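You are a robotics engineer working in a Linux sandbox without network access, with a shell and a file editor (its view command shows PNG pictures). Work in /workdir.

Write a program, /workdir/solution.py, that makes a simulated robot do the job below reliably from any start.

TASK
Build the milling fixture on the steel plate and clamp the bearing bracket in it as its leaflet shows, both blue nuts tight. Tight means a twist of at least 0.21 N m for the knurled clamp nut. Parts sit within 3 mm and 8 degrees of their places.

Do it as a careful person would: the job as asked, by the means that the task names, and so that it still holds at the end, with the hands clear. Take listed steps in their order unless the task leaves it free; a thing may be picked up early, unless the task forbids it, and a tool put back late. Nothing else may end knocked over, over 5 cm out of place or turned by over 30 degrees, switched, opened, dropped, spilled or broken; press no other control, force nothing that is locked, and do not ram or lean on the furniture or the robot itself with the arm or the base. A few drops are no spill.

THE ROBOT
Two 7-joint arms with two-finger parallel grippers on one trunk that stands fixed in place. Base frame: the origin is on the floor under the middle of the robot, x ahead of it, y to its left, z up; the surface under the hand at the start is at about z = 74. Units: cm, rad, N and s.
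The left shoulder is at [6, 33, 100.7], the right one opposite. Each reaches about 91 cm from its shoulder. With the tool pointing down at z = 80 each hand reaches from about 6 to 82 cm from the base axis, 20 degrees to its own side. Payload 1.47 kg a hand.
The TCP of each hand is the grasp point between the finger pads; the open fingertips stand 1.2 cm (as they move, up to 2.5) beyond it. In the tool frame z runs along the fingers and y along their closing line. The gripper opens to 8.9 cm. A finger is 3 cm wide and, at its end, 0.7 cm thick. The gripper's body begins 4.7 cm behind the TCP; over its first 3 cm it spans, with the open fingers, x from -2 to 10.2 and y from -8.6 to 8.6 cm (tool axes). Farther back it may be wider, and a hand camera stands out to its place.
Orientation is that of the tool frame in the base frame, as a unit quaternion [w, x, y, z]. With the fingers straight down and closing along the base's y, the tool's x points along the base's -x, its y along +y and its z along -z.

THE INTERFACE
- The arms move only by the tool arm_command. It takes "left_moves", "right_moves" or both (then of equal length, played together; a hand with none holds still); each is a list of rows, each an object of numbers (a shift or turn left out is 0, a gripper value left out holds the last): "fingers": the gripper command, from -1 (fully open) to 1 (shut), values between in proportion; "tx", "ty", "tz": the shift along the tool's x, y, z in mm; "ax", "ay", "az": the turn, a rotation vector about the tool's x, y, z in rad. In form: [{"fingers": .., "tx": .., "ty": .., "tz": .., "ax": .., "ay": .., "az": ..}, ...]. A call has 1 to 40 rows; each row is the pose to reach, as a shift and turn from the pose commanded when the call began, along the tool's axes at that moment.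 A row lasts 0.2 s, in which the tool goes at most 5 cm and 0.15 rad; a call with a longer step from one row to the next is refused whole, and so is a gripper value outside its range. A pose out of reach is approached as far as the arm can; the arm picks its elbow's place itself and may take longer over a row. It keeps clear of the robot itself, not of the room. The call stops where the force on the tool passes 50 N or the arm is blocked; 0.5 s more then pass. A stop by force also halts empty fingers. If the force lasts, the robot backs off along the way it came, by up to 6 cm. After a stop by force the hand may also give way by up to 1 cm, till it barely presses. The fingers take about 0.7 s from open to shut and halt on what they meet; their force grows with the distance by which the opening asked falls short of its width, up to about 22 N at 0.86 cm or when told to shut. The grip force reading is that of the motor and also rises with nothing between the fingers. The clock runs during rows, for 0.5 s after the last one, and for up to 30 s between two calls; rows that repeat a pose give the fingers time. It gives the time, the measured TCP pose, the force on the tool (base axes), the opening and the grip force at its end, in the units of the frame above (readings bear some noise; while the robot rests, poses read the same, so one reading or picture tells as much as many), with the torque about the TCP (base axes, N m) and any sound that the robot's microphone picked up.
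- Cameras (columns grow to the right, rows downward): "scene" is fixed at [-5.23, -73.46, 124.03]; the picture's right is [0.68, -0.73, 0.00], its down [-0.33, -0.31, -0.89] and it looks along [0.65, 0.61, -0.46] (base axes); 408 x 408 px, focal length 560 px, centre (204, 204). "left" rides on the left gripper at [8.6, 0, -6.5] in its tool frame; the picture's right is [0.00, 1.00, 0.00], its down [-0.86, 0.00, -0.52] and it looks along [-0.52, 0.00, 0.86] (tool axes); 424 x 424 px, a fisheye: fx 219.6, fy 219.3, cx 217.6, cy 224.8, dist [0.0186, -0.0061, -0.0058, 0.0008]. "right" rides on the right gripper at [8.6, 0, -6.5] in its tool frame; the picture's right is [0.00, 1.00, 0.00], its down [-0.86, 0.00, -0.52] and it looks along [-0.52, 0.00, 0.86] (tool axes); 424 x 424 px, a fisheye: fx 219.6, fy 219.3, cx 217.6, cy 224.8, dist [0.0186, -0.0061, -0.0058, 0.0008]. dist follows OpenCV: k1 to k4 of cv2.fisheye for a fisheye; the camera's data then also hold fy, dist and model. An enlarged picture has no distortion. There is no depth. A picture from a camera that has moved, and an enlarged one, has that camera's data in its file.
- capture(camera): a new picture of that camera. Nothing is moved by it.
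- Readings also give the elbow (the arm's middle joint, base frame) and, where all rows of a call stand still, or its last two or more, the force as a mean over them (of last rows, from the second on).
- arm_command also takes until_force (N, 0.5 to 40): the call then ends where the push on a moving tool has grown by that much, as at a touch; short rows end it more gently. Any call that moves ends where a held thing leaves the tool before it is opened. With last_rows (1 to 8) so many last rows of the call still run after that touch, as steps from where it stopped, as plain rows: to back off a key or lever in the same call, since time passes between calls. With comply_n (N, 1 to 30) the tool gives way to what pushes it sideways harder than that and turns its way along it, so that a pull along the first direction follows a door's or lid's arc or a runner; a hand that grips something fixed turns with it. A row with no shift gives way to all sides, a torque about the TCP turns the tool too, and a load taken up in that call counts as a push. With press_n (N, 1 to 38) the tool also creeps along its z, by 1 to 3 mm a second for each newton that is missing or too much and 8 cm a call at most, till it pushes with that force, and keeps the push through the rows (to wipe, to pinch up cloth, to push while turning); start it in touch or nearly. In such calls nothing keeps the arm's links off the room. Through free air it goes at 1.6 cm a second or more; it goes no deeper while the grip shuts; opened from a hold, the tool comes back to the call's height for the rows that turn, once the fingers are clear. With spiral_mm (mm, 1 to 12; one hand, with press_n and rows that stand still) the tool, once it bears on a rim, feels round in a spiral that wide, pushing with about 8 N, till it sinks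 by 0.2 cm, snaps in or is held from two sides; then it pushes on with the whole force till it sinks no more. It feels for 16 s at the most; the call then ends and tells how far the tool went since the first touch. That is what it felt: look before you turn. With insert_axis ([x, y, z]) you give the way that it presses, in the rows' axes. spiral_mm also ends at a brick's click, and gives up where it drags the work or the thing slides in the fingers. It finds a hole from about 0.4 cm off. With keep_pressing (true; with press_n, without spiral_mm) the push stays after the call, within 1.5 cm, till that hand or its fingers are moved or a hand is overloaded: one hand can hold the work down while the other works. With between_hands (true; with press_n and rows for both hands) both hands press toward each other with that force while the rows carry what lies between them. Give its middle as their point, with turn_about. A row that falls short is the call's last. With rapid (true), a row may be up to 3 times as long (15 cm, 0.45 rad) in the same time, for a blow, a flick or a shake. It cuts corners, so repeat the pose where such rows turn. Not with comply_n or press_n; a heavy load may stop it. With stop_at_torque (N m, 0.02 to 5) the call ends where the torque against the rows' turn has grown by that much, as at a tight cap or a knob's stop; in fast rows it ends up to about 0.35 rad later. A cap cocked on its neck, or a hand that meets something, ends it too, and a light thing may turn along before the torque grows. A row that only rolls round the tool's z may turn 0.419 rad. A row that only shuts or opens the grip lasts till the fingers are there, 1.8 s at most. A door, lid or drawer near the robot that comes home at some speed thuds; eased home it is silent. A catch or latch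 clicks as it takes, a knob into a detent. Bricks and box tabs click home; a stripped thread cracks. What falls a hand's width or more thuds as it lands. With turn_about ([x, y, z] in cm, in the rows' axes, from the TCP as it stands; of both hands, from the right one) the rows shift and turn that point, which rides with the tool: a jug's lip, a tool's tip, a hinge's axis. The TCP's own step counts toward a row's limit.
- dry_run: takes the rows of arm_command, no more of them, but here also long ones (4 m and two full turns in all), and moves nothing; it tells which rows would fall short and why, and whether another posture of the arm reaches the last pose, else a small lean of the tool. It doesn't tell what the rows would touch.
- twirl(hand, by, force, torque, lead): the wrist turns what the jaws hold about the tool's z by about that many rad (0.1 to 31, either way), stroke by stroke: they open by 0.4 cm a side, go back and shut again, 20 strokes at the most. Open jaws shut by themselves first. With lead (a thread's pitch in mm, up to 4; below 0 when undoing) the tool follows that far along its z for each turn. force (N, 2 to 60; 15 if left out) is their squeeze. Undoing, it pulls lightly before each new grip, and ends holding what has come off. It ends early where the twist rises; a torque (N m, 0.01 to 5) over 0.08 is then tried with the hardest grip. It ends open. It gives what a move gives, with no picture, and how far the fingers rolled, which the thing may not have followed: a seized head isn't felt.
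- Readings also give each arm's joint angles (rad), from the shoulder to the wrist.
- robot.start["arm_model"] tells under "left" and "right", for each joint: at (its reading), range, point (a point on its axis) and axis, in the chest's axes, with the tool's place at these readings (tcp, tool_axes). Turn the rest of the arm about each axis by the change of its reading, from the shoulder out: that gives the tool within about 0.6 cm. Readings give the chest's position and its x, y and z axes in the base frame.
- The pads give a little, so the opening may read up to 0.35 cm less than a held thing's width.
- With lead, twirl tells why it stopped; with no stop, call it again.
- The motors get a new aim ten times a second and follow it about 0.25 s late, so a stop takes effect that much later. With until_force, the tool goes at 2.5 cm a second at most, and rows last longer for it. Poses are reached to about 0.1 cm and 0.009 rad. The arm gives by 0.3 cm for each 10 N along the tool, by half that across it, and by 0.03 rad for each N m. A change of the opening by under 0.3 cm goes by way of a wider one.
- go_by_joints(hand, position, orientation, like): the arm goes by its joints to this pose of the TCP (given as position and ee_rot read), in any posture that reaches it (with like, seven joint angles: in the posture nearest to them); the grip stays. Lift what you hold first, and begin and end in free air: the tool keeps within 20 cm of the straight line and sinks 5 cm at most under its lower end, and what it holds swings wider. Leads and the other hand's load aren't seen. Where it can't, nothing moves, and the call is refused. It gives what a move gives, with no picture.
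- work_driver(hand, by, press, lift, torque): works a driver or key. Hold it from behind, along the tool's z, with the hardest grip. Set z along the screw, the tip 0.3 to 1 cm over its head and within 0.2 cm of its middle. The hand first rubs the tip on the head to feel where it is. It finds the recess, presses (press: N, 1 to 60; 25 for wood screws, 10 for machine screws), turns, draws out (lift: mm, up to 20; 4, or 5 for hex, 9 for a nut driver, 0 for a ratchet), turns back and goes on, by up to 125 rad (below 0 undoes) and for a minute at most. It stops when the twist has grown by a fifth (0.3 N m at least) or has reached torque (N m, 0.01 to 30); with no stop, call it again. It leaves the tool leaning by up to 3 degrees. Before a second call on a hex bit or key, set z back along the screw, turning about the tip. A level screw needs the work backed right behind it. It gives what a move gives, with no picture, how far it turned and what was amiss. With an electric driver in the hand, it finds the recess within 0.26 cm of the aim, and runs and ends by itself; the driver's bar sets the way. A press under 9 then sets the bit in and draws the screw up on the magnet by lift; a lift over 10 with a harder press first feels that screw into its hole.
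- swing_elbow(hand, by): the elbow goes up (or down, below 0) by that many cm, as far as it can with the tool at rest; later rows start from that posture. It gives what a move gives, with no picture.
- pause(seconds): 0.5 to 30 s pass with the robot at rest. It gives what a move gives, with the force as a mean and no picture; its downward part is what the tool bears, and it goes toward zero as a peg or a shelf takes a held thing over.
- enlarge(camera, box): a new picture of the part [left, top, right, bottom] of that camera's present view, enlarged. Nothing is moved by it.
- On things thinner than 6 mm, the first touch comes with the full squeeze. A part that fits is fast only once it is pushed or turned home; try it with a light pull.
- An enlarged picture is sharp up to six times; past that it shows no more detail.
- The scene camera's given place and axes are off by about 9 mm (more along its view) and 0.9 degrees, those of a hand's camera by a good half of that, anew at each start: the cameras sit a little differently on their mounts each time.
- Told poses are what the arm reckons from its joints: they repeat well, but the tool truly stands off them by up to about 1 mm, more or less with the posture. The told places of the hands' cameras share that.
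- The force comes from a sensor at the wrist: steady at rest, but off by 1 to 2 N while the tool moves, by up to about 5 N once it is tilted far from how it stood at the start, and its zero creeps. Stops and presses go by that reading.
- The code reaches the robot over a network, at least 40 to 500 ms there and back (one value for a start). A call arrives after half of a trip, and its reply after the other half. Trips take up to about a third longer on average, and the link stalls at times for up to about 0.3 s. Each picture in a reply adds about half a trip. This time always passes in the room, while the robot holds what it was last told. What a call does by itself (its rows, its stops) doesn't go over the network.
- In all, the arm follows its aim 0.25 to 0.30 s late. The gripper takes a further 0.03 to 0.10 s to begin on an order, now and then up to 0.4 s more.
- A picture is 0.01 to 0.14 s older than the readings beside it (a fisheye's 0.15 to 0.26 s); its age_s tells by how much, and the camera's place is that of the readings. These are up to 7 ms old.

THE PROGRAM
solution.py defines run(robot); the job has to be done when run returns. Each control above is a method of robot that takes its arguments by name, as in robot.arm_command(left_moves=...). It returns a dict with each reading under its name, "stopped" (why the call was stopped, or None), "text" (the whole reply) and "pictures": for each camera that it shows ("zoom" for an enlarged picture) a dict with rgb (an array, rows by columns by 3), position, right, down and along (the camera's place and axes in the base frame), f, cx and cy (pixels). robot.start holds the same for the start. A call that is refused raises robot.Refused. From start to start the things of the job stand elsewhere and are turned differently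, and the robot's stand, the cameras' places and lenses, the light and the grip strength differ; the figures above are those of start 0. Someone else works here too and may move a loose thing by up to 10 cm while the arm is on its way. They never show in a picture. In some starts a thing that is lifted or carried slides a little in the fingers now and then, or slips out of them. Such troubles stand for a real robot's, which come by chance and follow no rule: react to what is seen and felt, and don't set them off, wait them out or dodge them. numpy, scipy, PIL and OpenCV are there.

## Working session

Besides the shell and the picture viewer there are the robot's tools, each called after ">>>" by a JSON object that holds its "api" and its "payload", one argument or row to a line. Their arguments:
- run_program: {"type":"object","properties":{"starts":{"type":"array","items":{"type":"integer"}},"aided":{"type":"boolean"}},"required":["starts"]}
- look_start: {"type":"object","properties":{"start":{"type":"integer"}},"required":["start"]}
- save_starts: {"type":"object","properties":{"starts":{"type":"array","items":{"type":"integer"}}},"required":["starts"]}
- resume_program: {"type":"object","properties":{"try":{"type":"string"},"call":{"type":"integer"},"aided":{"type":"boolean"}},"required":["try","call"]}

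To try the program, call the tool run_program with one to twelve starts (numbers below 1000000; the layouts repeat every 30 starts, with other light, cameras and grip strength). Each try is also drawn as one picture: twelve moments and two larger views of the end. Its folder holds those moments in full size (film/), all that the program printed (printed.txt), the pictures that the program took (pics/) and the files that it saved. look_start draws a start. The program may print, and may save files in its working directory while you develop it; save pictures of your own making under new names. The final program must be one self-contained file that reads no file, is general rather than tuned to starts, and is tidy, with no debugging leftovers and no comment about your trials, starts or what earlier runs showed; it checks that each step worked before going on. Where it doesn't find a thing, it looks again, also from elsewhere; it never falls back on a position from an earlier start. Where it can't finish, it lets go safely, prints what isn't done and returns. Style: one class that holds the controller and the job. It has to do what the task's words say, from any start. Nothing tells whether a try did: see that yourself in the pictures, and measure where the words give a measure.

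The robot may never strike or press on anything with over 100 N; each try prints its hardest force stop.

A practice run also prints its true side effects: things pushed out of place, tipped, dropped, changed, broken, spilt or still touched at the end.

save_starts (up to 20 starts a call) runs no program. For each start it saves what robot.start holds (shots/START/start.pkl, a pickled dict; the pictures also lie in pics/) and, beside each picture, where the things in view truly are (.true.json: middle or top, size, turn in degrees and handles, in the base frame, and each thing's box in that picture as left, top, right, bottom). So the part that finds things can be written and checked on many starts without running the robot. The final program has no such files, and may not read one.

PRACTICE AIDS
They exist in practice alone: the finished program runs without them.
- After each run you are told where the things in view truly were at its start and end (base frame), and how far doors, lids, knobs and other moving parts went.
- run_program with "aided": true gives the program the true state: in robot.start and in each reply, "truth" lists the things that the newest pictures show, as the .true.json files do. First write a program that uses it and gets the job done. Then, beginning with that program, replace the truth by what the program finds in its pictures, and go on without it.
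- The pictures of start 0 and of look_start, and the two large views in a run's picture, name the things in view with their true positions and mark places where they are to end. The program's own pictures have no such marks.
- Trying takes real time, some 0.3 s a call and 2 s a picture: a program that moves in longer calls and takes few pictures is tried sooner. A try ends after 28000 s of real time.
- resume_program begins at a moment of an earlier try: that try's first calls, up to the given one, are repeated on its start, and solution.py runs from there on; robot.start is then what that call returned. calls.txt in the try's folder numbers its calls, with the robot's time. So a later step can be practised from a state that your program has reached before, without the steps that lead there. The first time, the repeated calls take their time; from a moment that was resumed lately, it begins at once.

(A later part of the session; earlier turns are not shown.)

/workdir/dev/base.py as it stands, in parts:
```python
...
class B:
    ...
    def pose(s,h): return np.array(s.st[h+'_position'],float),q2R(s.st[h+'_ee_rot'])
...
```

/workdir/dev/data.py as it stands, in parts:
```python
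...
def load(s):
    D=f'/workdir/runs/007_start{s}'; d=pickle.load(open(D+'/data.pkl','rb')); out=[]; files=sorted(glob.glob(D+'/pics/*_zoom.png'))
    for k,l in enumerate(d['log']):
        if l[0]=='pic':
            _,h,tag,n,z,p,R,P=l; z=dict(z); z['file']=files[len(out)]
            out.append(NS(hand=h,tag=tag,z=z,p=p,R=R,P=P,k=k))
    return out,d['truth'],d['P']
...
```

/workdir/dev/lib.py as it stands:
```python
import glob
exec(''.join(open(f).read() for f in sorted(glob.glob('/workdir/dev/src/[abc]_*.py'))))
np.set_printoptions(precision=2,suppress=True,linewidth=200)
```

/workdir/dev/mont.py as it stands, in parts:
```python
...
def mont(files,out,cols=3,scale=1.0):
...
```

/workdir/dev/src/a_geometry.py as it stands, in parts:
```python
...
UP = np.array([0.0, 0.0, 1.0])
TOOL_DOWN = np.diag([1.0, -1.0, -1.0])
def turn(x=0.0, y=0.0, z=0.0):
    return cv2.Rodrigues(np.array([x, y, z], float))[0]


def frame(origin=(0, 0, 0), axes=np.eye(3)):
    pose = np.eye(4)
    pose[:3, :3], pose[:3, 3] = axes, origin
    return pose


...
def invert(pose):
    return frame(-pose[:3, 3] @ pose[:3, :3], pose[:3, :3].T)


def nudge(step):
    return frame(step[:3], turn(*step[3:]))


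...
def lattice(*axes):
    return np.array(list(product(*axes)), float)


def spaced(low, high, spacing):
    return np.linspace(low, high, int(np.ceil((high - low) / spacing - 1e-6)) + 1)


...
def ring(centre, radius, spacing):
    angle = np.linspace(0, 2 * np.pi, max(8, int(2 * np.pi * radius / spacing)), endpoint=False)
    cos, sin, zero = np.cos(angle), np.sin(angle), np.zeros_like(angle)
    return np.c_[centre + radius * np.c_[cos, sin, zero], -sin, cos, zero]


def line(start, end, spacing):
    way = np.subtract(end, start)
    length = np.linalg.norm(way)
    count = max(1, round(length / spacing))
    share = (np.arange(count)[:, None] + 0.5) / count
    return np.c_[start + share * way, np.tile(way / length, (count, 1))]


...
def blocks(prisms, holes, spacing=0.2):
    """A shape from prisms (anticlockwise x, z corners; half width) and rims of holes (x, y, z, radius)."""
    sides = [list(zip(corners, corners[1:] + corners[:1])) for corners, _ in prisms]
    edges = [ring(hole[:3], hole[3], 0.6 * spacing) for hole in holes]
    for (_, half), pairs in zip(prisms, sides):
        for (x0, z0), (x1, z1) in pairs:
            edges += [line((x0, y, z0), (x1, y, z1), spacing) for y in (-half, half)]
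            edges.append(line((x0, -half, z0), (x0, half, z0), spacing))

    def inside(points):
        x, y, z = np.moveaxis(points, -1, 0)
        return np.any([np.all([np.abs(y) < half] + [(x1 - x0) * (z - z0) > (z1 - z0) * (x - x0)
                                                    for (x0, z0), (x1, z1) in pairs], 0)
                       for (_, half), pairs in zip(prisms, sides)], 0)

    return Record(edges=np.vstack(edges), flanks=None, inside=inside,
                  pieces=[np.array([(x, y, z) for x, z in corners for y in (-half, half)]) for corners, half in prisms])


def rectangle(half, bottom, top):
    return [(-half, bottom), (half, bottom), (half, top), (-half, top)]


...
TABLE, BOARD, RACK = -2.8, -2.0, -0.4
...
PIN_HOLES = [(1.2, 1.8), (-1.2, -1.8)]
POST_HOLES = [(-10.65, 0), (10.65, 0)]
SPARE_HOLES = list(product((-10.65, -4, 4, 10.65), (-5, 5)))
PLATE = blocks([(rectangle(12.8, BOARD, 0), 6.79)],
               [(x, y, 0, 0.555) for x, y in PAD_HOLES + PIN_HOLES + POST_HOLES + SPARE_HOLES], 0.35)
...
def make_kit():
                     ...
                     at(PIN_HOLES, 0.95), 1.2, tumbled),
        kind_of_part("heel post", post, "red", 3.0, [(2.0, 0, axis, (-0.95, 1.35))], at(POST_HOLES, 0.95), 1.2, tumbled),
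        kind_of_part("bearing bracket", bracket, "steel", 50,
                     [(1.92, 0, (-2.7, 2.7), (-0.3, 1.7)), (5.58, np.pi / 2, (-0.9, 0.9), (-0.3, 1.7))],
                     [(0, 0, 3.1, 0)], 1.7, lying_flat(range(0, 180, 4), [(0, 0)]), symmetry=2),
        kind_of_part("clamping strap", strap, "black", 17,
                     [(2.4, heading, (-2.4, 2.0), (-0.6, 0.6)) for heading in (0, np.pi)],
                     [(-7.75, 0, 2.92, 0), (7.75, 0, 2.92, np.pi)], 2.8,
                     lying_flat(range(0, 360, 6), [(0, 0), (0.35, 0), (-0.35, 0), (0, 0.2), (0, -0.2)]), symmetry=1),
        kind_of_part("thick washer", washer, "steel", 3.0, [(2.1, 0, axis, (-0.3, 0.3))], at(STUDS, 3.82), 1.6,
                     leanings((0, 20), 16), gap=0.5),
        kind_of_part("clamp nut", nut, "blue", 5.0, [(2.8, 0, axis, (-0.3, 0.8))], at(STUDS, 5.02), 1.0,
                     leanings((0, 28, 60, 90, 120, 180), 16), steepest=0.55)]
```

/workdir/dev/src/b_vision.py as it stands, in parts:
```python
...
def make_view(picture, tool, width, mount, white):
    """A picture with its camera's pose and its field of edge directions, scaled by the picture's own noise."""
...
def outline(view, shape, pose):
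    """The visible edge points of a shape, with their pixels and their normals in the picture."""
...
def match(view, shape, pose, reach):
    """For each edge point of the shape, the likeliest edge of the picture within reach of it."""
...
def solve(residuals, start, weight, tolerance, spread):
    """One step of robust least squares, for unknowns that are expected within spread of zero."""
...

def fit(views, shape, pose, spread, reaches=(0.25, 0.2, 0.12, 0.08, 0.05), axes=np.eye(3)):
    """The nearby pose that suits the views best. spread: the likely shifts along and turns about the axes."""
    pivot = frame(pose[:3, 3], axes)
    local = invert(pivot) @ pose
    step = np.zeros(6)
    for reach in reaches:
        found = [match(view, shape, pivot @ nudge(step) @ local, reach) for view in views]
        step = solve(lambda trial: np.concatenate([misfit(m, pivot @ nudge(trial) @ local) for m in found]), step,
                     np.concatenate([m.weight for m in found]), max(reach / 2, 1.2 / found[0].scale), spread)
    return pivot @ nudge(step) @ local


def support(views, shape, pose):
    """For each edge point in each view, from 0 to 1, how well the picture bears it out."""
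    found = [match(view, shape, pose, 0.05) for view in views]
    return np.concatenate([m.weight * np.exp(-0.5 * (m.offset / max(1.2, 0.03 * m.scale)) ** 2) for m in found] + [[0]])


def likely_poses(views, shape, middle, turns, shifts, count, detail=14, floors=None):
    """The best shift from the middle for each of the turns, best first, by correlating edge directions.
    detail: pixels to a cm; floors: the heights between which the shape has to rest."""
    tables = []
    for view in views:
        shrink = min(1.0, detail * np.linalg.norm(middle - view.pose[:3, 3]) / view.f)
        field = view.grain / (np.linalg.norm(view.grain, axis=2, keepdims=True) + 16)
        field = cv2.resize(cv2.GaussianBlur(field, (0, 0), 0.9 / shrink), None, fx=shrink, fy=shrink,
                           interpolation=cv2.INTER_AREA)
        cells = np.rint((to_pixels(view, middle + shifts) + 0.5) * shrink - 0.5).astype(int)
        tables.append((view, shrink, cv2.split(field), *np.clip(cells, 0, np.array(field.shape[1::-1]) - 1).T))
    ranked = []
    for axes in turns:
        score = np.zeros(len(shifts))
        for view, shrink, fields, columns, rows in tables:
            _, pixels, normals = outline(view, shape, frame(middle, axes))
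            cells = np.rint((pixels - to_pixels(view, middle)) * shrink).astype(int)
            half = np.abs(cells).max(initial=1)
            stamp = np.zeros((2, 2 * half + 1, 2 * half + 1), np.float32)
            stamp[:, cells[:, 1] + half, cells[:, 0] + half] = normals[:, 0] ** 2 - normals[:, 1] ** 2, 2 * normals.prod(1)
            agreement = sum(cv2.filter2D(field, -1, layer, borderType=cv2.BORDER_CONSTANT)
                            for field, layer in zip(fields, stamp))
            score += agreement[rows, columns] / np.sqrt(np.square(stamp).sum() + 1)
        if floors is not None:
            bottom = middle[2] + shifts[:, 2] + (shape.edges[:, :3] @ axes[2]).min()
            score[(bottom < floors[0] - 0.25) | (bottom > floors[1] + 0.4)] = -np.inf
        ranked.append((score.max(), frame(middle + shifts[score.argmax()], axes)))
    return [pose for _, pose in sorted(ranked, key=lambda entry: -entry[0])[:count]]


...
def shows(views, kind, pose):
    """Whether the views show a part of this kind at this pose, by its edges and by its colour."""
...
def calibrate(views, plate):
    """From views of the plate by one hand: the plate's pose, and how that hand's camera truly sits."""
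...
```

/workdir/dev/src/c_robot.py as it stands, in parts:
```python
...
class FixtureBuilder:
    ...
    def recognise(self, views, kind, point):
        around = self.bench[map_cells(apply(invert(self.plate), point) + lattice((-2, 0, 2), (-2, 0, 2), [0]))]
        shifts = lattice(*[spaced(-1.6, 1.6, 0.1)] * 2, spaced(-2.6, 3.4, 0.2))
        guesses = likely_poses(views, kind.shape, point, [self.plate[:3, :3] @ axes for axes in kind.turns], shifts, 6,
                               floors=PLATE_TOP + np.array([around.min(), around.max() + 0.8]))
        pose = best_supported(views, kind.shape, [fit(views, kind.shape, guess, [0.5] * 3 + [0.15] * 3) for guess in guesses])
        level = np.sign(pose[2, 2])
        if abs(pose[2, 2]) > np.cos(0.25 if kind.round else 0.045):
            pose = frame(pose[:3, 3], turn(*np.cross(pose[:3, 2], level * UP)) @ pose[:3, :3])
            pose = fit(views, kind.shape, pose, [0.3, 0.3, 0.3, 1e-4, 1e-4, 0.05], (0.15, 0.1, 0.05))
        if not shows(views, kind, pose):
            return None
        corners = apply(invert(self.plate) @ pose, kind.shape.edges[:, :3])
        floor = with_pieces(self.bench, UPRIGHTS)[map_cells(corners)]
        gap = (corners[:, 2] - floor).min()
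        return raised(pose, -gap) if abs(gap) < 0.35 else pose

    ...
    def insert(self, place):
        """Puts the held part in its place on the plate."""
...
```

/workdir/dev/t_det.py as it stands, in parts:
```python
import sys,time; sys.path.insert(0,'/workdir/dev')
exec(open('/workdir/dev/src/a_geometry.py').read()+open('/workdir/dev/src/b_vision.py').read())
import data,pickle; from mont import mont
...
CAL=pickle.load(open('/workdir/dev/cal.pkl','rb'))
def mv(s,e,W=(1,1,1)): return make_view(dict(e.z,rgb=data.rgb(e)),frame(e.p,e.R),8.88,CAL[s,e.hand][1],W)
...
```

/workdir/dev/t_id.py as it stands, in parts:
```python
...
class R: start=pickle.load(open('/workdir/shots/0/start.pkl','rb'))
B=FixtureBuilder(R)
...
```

View /workdir/dev/m.png

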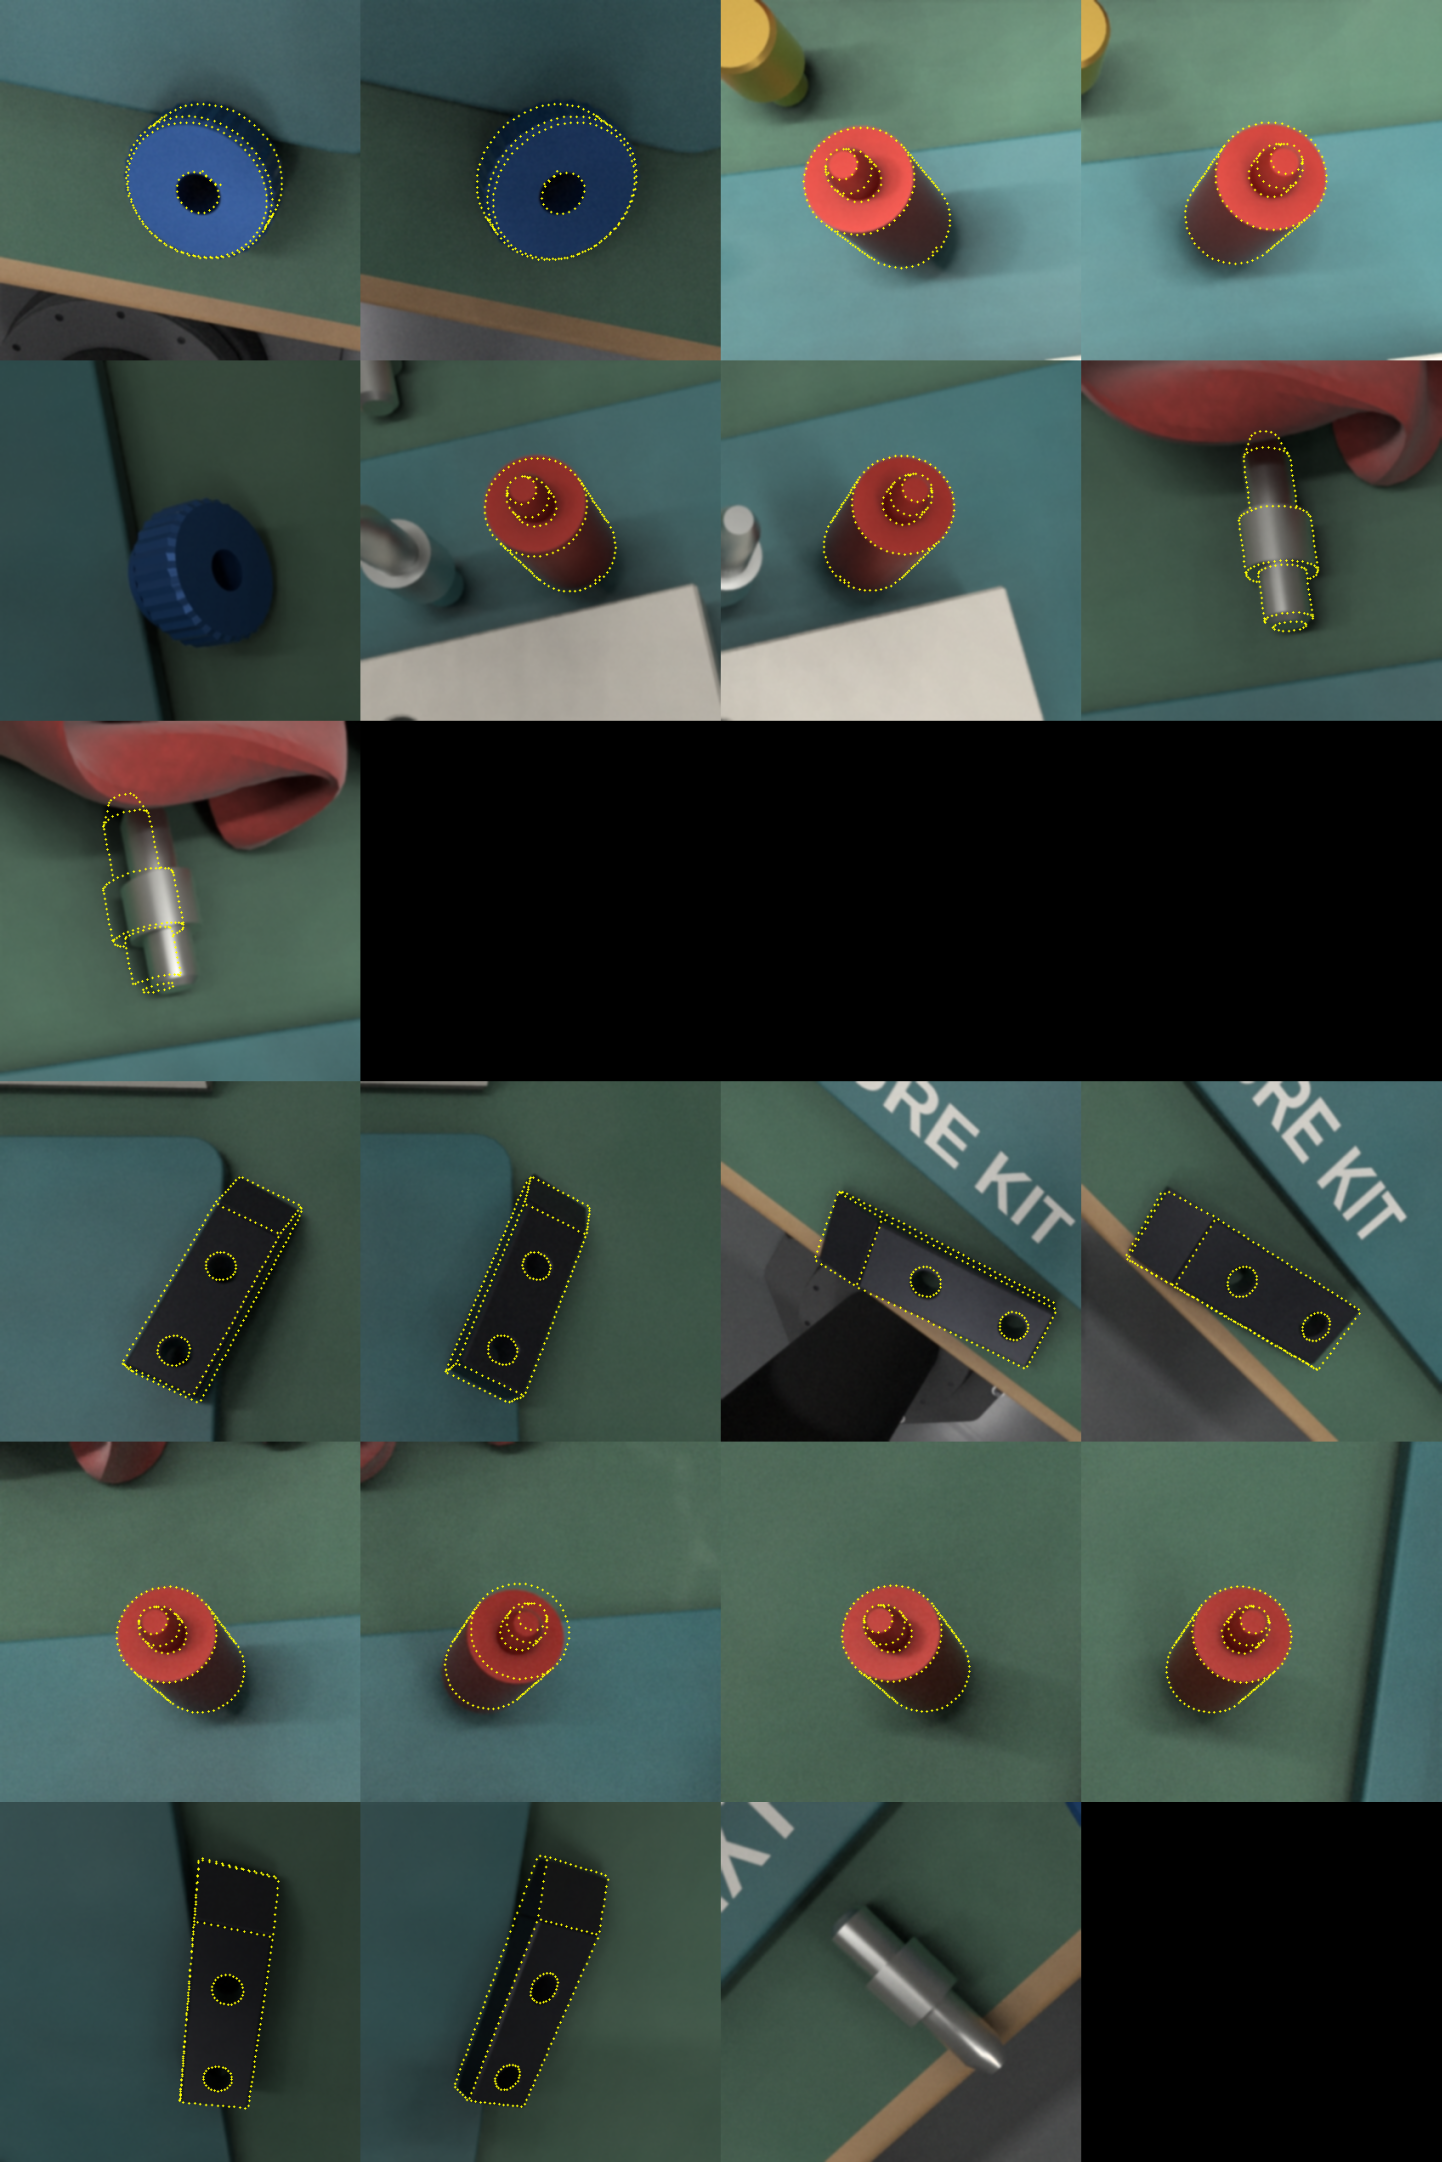

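```bash
cd /workdir/dev && cat > t_z.py <<'EOF'
import sys,time; sys.path.insert(0,'/workdir/dev')
from t_id import *
obs=[]
for s in data.STARTS:
    ps,T,P=data.load(s); ps=[e for e in ps if isinstance(e.tag,dict)]; out={}
    for a,b in zip(ps[::2],ps[1::2]):
        if b.k>{37:74,56:74,57:58}.get(s,999): continue
        t=a.tag; k=[k for k in B.kit if k.name.split()[-1]==t['name'].split()[-1]][0]
        if t['tilt']>1 or 'nut' in k.name or 'pin' in k.name: continue
        vs=[mv(s,e) for e in (a,b)]; p=frame(np.add(t['centre'],[0,0,.15]),turn(z=np.radians(t['yaw']+180)))
        c=[]
        for v in vs:
            g=likely_poses([v],k.shape,p[:3,3],[p[:3,:3]],lattice(*[spaced(-.5,.5,.05)]*2,[0]),1)[0]
            c.append(fit([v],k.shape,g,[.5,.5,.5,.003,.003,.03],(.15,.12,.08,.05,.05)))
        if min(support([v],k.shape,q).mean() for v,q in zip(vs,c))<.4: continue
        A=0;bb=0
        for v,q in zip(vs,c):
            d=q[:3,3]-v.pose[:3,3]; d/=np.linalg.norm(d); Pm=np.eye(3)-np.outer(d,d); A=A+Pm; bb=bb+Pm@v.pose[:3,3]
        X=np.linalg.solve(A,bb)
        out.setdefault(a.hand,[]).append('%s%s %.2f/%.2f'%(k.name.split()[-1][:3],'^' if a.R[2,2]>-.9 else '',X[2]-t['centre'][2],np.mean([q[2,3] for q in c])-t['centre'][2]))
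    for h in out: print(s,h[0],CAL[s,h][1][:3,3],' | '.join(out[h]))
EOF
python3 t_z.py
```

```text
30 r [ 0.52 -0.3  -0.12] bra 0.24/-0.00 | was 0.23/0.17 | was 0.25/0.18
30 l [-0.34 -0.33  0.57] pos 0.13/0.16 | pad 0.22/0.10 | pad 0.09/0.10 | pad 0.11/0.11 | pos^ 0.23/0.15
36 r [-0.21  0.27  0.36] was 0.12/0.04 | was 0.16/0.23
36 l [0.15 0.06 0.32] bra 0.04/-0.10 | pad 0.12/0.08 | pos 0.15/0.16 | pad^ 0.22/0.11
37 r [-0.22  0.19  0.97] was 0.22/0.11 | was 0.16/0.12 | pad 0.07/0.10
37 l [-0.26 -0.   -0.09] bra 0.23/-0.10
38 r [-0.05  0.05 -0.47] was 0.01/0.07 | was 0.22/0.08
38 l [ 0.36 -0.36  1.06] bra 0.21/-0.05 | pad 0.06/0.10 | pos^ 0.36/0.19 | pad 0.18/0.11 | pad^ 0.15/0.18 | pos 0.21/0.14
40 r [ 0.04 -0.39 -0.12] was 0.02/0.21 | was 0.20/0.07 | pos 0.16/0.12 | pad^ 0.28/0.06 | pad 0.09/0.03 | bra 0.04/-0.14
40 l [-0.38 -0.18 -0.41] pad 0.10/0.06 | pos 0.16/0.12
43 r [-0.08  0.25  0.13] was 0.20/0.11 | was 0.17/0.09
43 l [-0.12  0.49 -0.27] pad 0.07/0.06 | pos^ 0.37/0.16 | bra 0.16/-0.09 | pad 0.17/0.06 | pad 0.22/0.07
48 r [-0.16  0.17 -0.12] was 0.05/0.07 | was 0.23/0.12
48 l [-0.37  0.26 -0.96] pos 0.36/0.20 | pad^ 0.25/0.14 | bra 0.22/-0.04 | pad^ 0.13/0.08 | pos^ 0.18/0.14
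51 r [ 0.13 -0.21  0.3 ] was 0.28/0.12 | was -0.16/0.12
51 l [ 0.17 -0.16 -0.88] bra 0.05/-0.11 | pad^ 0.28/0.12 | pos^ 0.28/0.17 | pad 0.02/0.08 | pos^ 0.55/0.20
53 r [ 0.01  0.25 -0.67] was 0.18/0.06 | was 0.15/0.08
53 l [ 0.56 -0.32  0.07] pad 0.08/0.10 | bra 0.24/-0.04 | pos^ 0.20/0.19 | pad 0.08/0.11
55 r [ 0.4   0.43 -0.41] was 0.13/0.02 | was 0.08/0.20 | bra 0.10/-0.14 | pad^ 0.11/0.07 | pos^ 0.19/0.14
55 l [-0.14  0.34 -0.22] pad 0.11/0.11 | pos 0.19/0.12 | pad^ 0.15/0.12
56 r [-0.6   0.31 -0.05] was 0.01/0.04 | was 0.14/0.08
56 l [-0.02  0.06 -0.42] bra 0.22/-0.07
57 r [-0.43  0.17 -0.77] was 0.03/0.10 | was 0.10/0.05
```

```bash
cd /workdir/dev/src && python3 - <<'EOF'
import re
s=open('a_geometry.py').read()
a=s.index('    sides = [list(zip(corners'); b=s.index('def rectangle')
s=s[:a]+'''    edges = [ring(hole[:3], hole[3], 0.6 * spacing) for hole in holes]
    walls = []
    for corners, half in prisms:
        planes = [(0, 1, 0, half), (0, -1, 0, half)]
        for (x0, z0), (x1, z1) in zip(corners, corners[1:] + corners[:1]):
            edges += [line((x0, y, z0), (x1, y, z1), spacing) for y in (-half, half)]
            edges.append(line((x0, -half, z0), (x0, half, z0), spacing))
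            planes.append((z0 - z1, 0, x1 - x0, x0 * z1 - x1 * z0))
        walls.append(np.array(planes))

    def inside(points):
        flat = points.reshape(-1, 3).T
        return np.any([(planes[:, :3] @ flat > -planes[:, 3:]).all(0) for planes in walls], 0).reshape(points.shape[:-1])

    return Record(edges=np.vstack(edges), flanks=None, inside=inside,
                  pieces=[np.array([(x, y, z) for x, z in corners for y in (-half, half)]) for corners, half in prisms])


'''+s[b:]
s=s.replace('[(0, 0), (0.35, 0), (-0.35, 0), (0, 0.2), (0, -0.2)]','[(0, 0), (0.35, 0), (-0.35, 0)]')
s=s.replace('(-10.65, 0), (10.65, 0)','(-10.6, 0), (10.6, 0)').replace('(-10.65, -4, 4, 10.65)','(-10.6, -4, 4, 10.6)').replace('rectangle(12.8, BOARD, 0), 6.79','rectangle(12.75, BOARD, 0), 6.76')
open('a_geometry.py','w').write(s)
s=open('b_vision.py').read()
a=s.index('def fit('); b=s.index('def likely_poses')
s=s[:a]+'''def fit(views, shape, pose, spread, reaches=(0.25, 0.2, 0.12, 0.08, 0.05), axes=np.eye(3)):
    """The nearby pose that suits one or two views best. spread: the likely shifts along and turns about the axes.
    Two views may disagree by a small shift, as the arm knows its own place only so well."""
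    pivot = frame(pose[:3, 3], axes)
    local = invert(pivot) @ pose
    sides = np.arange(len(views)) - (len(views) - 1) / 2

    def poses(values):
        return [frame(side * values[6:]) @ pivot @ nudge(values[:6]) @ local for side in sides]

    step = np.zeros(9)
    for reach in reaches:
        found = [match(view, shape, seen, reach) for view, seen in zip(views, poses(step))]
        step = solve(lambda values: np.concatenate(list(map(misfit, found, poses(values)))), step,
                     np.concatenate([m.weight for m in found]), max(reach / 2, 1.2 / found[0].scale), [*spread, 0.03, 0.03, 0.03])
    return pivot @ nudge(step[:6]) @ local


def support(views, shape, pose):
    """For each edge point in each view, from 0 to 1, how well the picture bears it out."""
    found = [match(view, shape, pose if len(views) == 1 else fit([view], shape, pose, [0.05] * 3 + [1e-4] * 3, (0.12, 0.07)), 0.05)
             for view in views]
    return np.concatenate([m.weight * np.exp(-0.5 * (m.offset / max(1.2, 0.03 * m.scale)) ** 2) for m in found] + [[0]])


'''+s[b:]
open('b_vision.py','w').write(s)
s=open('c_robot.py').read()
a=s.index('        level = np.sign(pose[2, 2])'); b=s.index('        if not shows(views, kind, pose):\n            return None')
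s=s[:a]+'''        if abs(pose[2, 2]) > np.cos(0.35):
            level = frame(pose[:3, 3], turn(*np.cross(pose[:3, 2], np.sign(pose[2, 2]) * UP)) @ pose[:3, :3])
            level = fit(views, kind.shape, frame(level[:3, 3], levelled(level)), [0.3, 0.3, 0.3, 1e-4, 1e-4, 0.05])
            if support(views, kind.shape, level).mean() > 0.88 * support(views, kind.shape, pose).mean():
                pose = level
'''.replace('''            level = frame(pose[:3, 3], turn(*np.cross(pose[:3, 2], np.sign(pose[2, 2]) * UP)) @ pose[:3, :3])
            level = fit(views, kind.shape, frame(level[:3, 3], levelled(level)), [0.3, 0.3, 0.3, 1e-4, 1e-4, 0.05])
''','''            axes = turn(z=np.arctan2(pose[1, 0], pose[0, 0])) @ (np.eye(3) if pose[2, 2] > 0 else TOOL_DOWN)
            level = fit(views, kind.shape, frame(pose[:3, 3], axes), [0.3, 0.3, 0.3, 1e-4, 1e-4, 0.05])
''')+s[b:]
open('c_robot.py','w').write(s)
EOF
cd /workdir/dev && cat > t_recal.py <<'EOF'
import sys,time; sys.path.insert(0,'/workdir/dev')
from lib import *; import data,pickle
out={}; rng=np.random.default_rng(1); A=[]
for s in data.STARTS:
    ps,T,P=data.load(s)
    for h in ('right','left'):
        views=[make_view(dict(e.z,rgb=data.rgb(e)),frame(e.p,e.R),8.88,np.eye(4),np.ones(3)) for e in ps if e.tag=='plate' and e.hand==h]
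        t=time.time(); Q,M=calibrate(views,frame(P+[*rng.uniform(-.8,.8,2),.4],turn(z=-np.pi/2+rng.uniform(-.02,.02)))); out[s,h]=(Q,M); A.append([*(Q[:3,3]-P),np.arctan2(Q[1,0],Q[0,0])+np.pi/2,time.time()-t])
np.set_printoptions(precision=3); print(np.mean(A,0),np.std(A,0),np.abs(A).max(0))
pickle.dump(out,open('/workdir/dev/cal.pkl','wb'))
EOF
python3 t_recal.py; python3 t_id.py 30 36 37 38 40 43 > /tmp/a.txt 2>&1 & python3 t_id.py 48 51 53 55 56 57 > /tmp/b.txt 2>&1; wait; cat /tmp/a.txt /tmp/b.txt | grep -v ' plate '
```

```text
36 clamp nut [51.1, -23.2, 75.0] 6 [0.06 0.03 0.08] -6 -53
38 heel post [74.9, 24.5, 77.0] 0 [-0.09 -0.08  0.3 ] 0 113
40 clamp nut [74.3, -48.4, 75.3] 60 [ 0.12 -0.31  0.06] -3 207
43 locating pin [80.3, 21.3, 74.7] 90 [0.17 0.36 0.06] -1 90
bearing bracket 6 [0.03 0.03 0.   0.   1.7 ] [0.06 0.09 0.   0.   0.14]
clamping strap 12 [0.1  0.01 0.   0.   3.2 ] [0.09 0.09 0.02 0.37 0.37]
thick washer 12 [ 0.14 -0.03  0.    0.    0.32] [0.06 0.09 0.   0.   0.06]
clamp nut 12 [ 0.13 -0.03  0.    0.    0.75] [0.07 0.11 0.03 1.83 0.08]
locating pin 10 [0.02 0.08 0.05 0.   0.94] [0.09 0.13 0.   0.28 0.13]
heel post 10 [ 0.03  0.03 -0.05  0.    0.96] [0.1  0.09 0.1  0.18 0.11]
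rest pad 16 [0.05 0.02 0.   0.   0.87] [0.09 0.08 0.   0.05 0.07]
48 clamping strap [66.2, -32.1, 75.3] 16 [-0.07 -0.    0.22] -7 1
48 heel post [51.3, 6.3, 77.0] 0 [ 0.03 -0.13  0.3 ] 0 225
51 heel post [74.3, 45.1, 76.2] 0 [ 0.04 -0.08  0.43] 0 215
55 clamp nut [65.6, -43.0, 75.3] 29 [-0.27  0.02  0.02] -1 207
56 clamping strap [63.1, -32.9, 75.1] 15 [0.32 0.06 0.06] 0 -1
56 thick washer [55.0, -21.5, 75.9] 0 [0.28 0.05 0.01] 0 180
56 locating pin [39.0, 4.9, 74.7] 90 none
clamping strap 11 [ 0.02 -0.05  0.    0.    3.32] [0.14 0.08 0.06 2.06 0.35]
clamp nut 11 [ 0.11  0.02 -0.    0.    0.78] [0.15 0.04 0.02 0.7  0.09]
thick washer 12 [ 0.09 -0.01 -0.    0.    0.33] [0.11 0.05 0.01 0.   0.04]
heel post 8 [ 0.01 -0.01 -0.05  0.    0.99] [0.09 0.09 0.18 0.05 0.06]
locating pin 8 [0.02 0.   0.05 0.   0.97] [0.07 0.08 0.   0.   0.06]
rest pad 12 [ 0.04 -0.   -0.    0.    0.9 ] [0.09 0.08 0.   0.   0.04]
bearing bracket 5 [-0.04 -0.    0.    0.    1.77] [0.07 0.08 0.02 0.   0.12]Traceback (most recent call last):
  File "/workdir/dev/t_recal.py", line 8, in <module>
    t=time.time(); Q,M=calibrate(views,frame(P+[*rng.uniform(-.8,.8,2),.4],turn(z=-np.pi/2+rng.uniform(-.02,.02)))); out[s,h]=(Q,M); A.append([*(Q[:3,3]-P),np.arctan2(Q[1,0],Q[0,0])+np.pi/2,time.time()-t])
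                       ~~~~~~~~~^^^^^^^^^^^^^^^^^^^^^^^^^^^^^^^^^^^^^^^^^^^^^^^^^^^^^^^^^^^^^^^^^^^^^^^^^^^^^^^^^^^
  File "<string>", line 504, in calibrate
RuntimeError: the plate did not show well enough
```

```bash
cd /workdir/dev && cat > t_c3.py <<'EOF'
import sys,time; sys.path.insert(0,'/workdir/dev')
from lib import *; import data,pickle; from mont import mont
def draw(v,sh,p):
    im=np.uint8(np.clip(v.rgb[...,::-1],0,255)).copy()
    for u in outline(v,sh,p)[1]: cv2.circle(im,(int(u[0]+.5),int(u[1]+.5)),1,(0,255,255),-1)
    return im
rng=np.random.default_rng(1); L=[]
for s in data.STARTS:
    ps,T,P=data.load(s)
    for h in ('right','left'):
        views=[make_view(dict(e.z,rgb=data.rgb(e)),frame(e.p,e.R),8.88,np.eye(4),np.ones(3)) for e in ps if e.tag=='plate' and e.hand==h]
        plate=frame(P+[*rng.uniform(-.8,.8,2),.4],turn(z=-np.pi/2+rng.uniform(-.02,.02))); o=[]
        for view in views:
            shifts = lattice(*[spaced(-2.5, 2.5, 0.1)] * 2, [0])
            guess, = likely_poses([view], PLATE, plate[:3, 3], [plate[:3, :3]], shifts, 1, detail=5)
            pose = fit([view], PLATE, guess, [2, 2, 2, 0.03, 0.03, 0.1], (0.8, 0.6, 0.5, 0.3, 0.15, 0.08, 0.05)); o.append(support([view], PLATE, pose).mean())
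            if o[-1]<.5 and len(L)<8: L+=[draw(view,PLATE,guess),draw(view,PLATE,pose)]
        print(s,h,np.array(o),end=' | ')
mont(L,'m.png',4,1)
EOF
python3 t_c3.py
```

```text
30 right [0.91 0.86 0.86 0.9 ] | 30 left [0.94 0.9  0.83 0.9 ] | 36 right [0.93 0.91 0.9  0.92] | 36 left [0.96 0.95 0.92 0.95] | 37 right [0.94 0.9  0.91 0.34] | 37 left [0.96 0.94 0.91 0.93] | 38 right [0.93 0.89 0.92 0.93] | 38 left [0.95 0.33 0.23 0.93] | 40 right [0.96 0.93 0.96 0.96] | 40 left [0.96 0.95 0.91 0.92] | 43 right [0.93 0.9  0.9  0.92] | 43 left [0.95 0.92 0.87 0.92] | 48 right [0.92 0.88 0.91 0.91] | 48 left [0.94 0.92 0.86 0.93] | 51 right [0.94 0.93 0.92 0.93] | 51 left [0.93 0.89 0.85 0.91] | 53 right [0.95 0.93 0.94 0.95] | 53 left [0.95 0.92 0.89 0.92] | 55 right [0.94 0.89 0.88 0.92] | 55 left [0.95 0.94 0.9  0.94] | 56 right [0.95 0.92 0.92 0.95] | 56 left [0.95 0.93 0.87 0.92] | 57 right [0.95 0.93 0.91 0.95] | 57 left [0.95 0.92 0.86 0.92] | 
```

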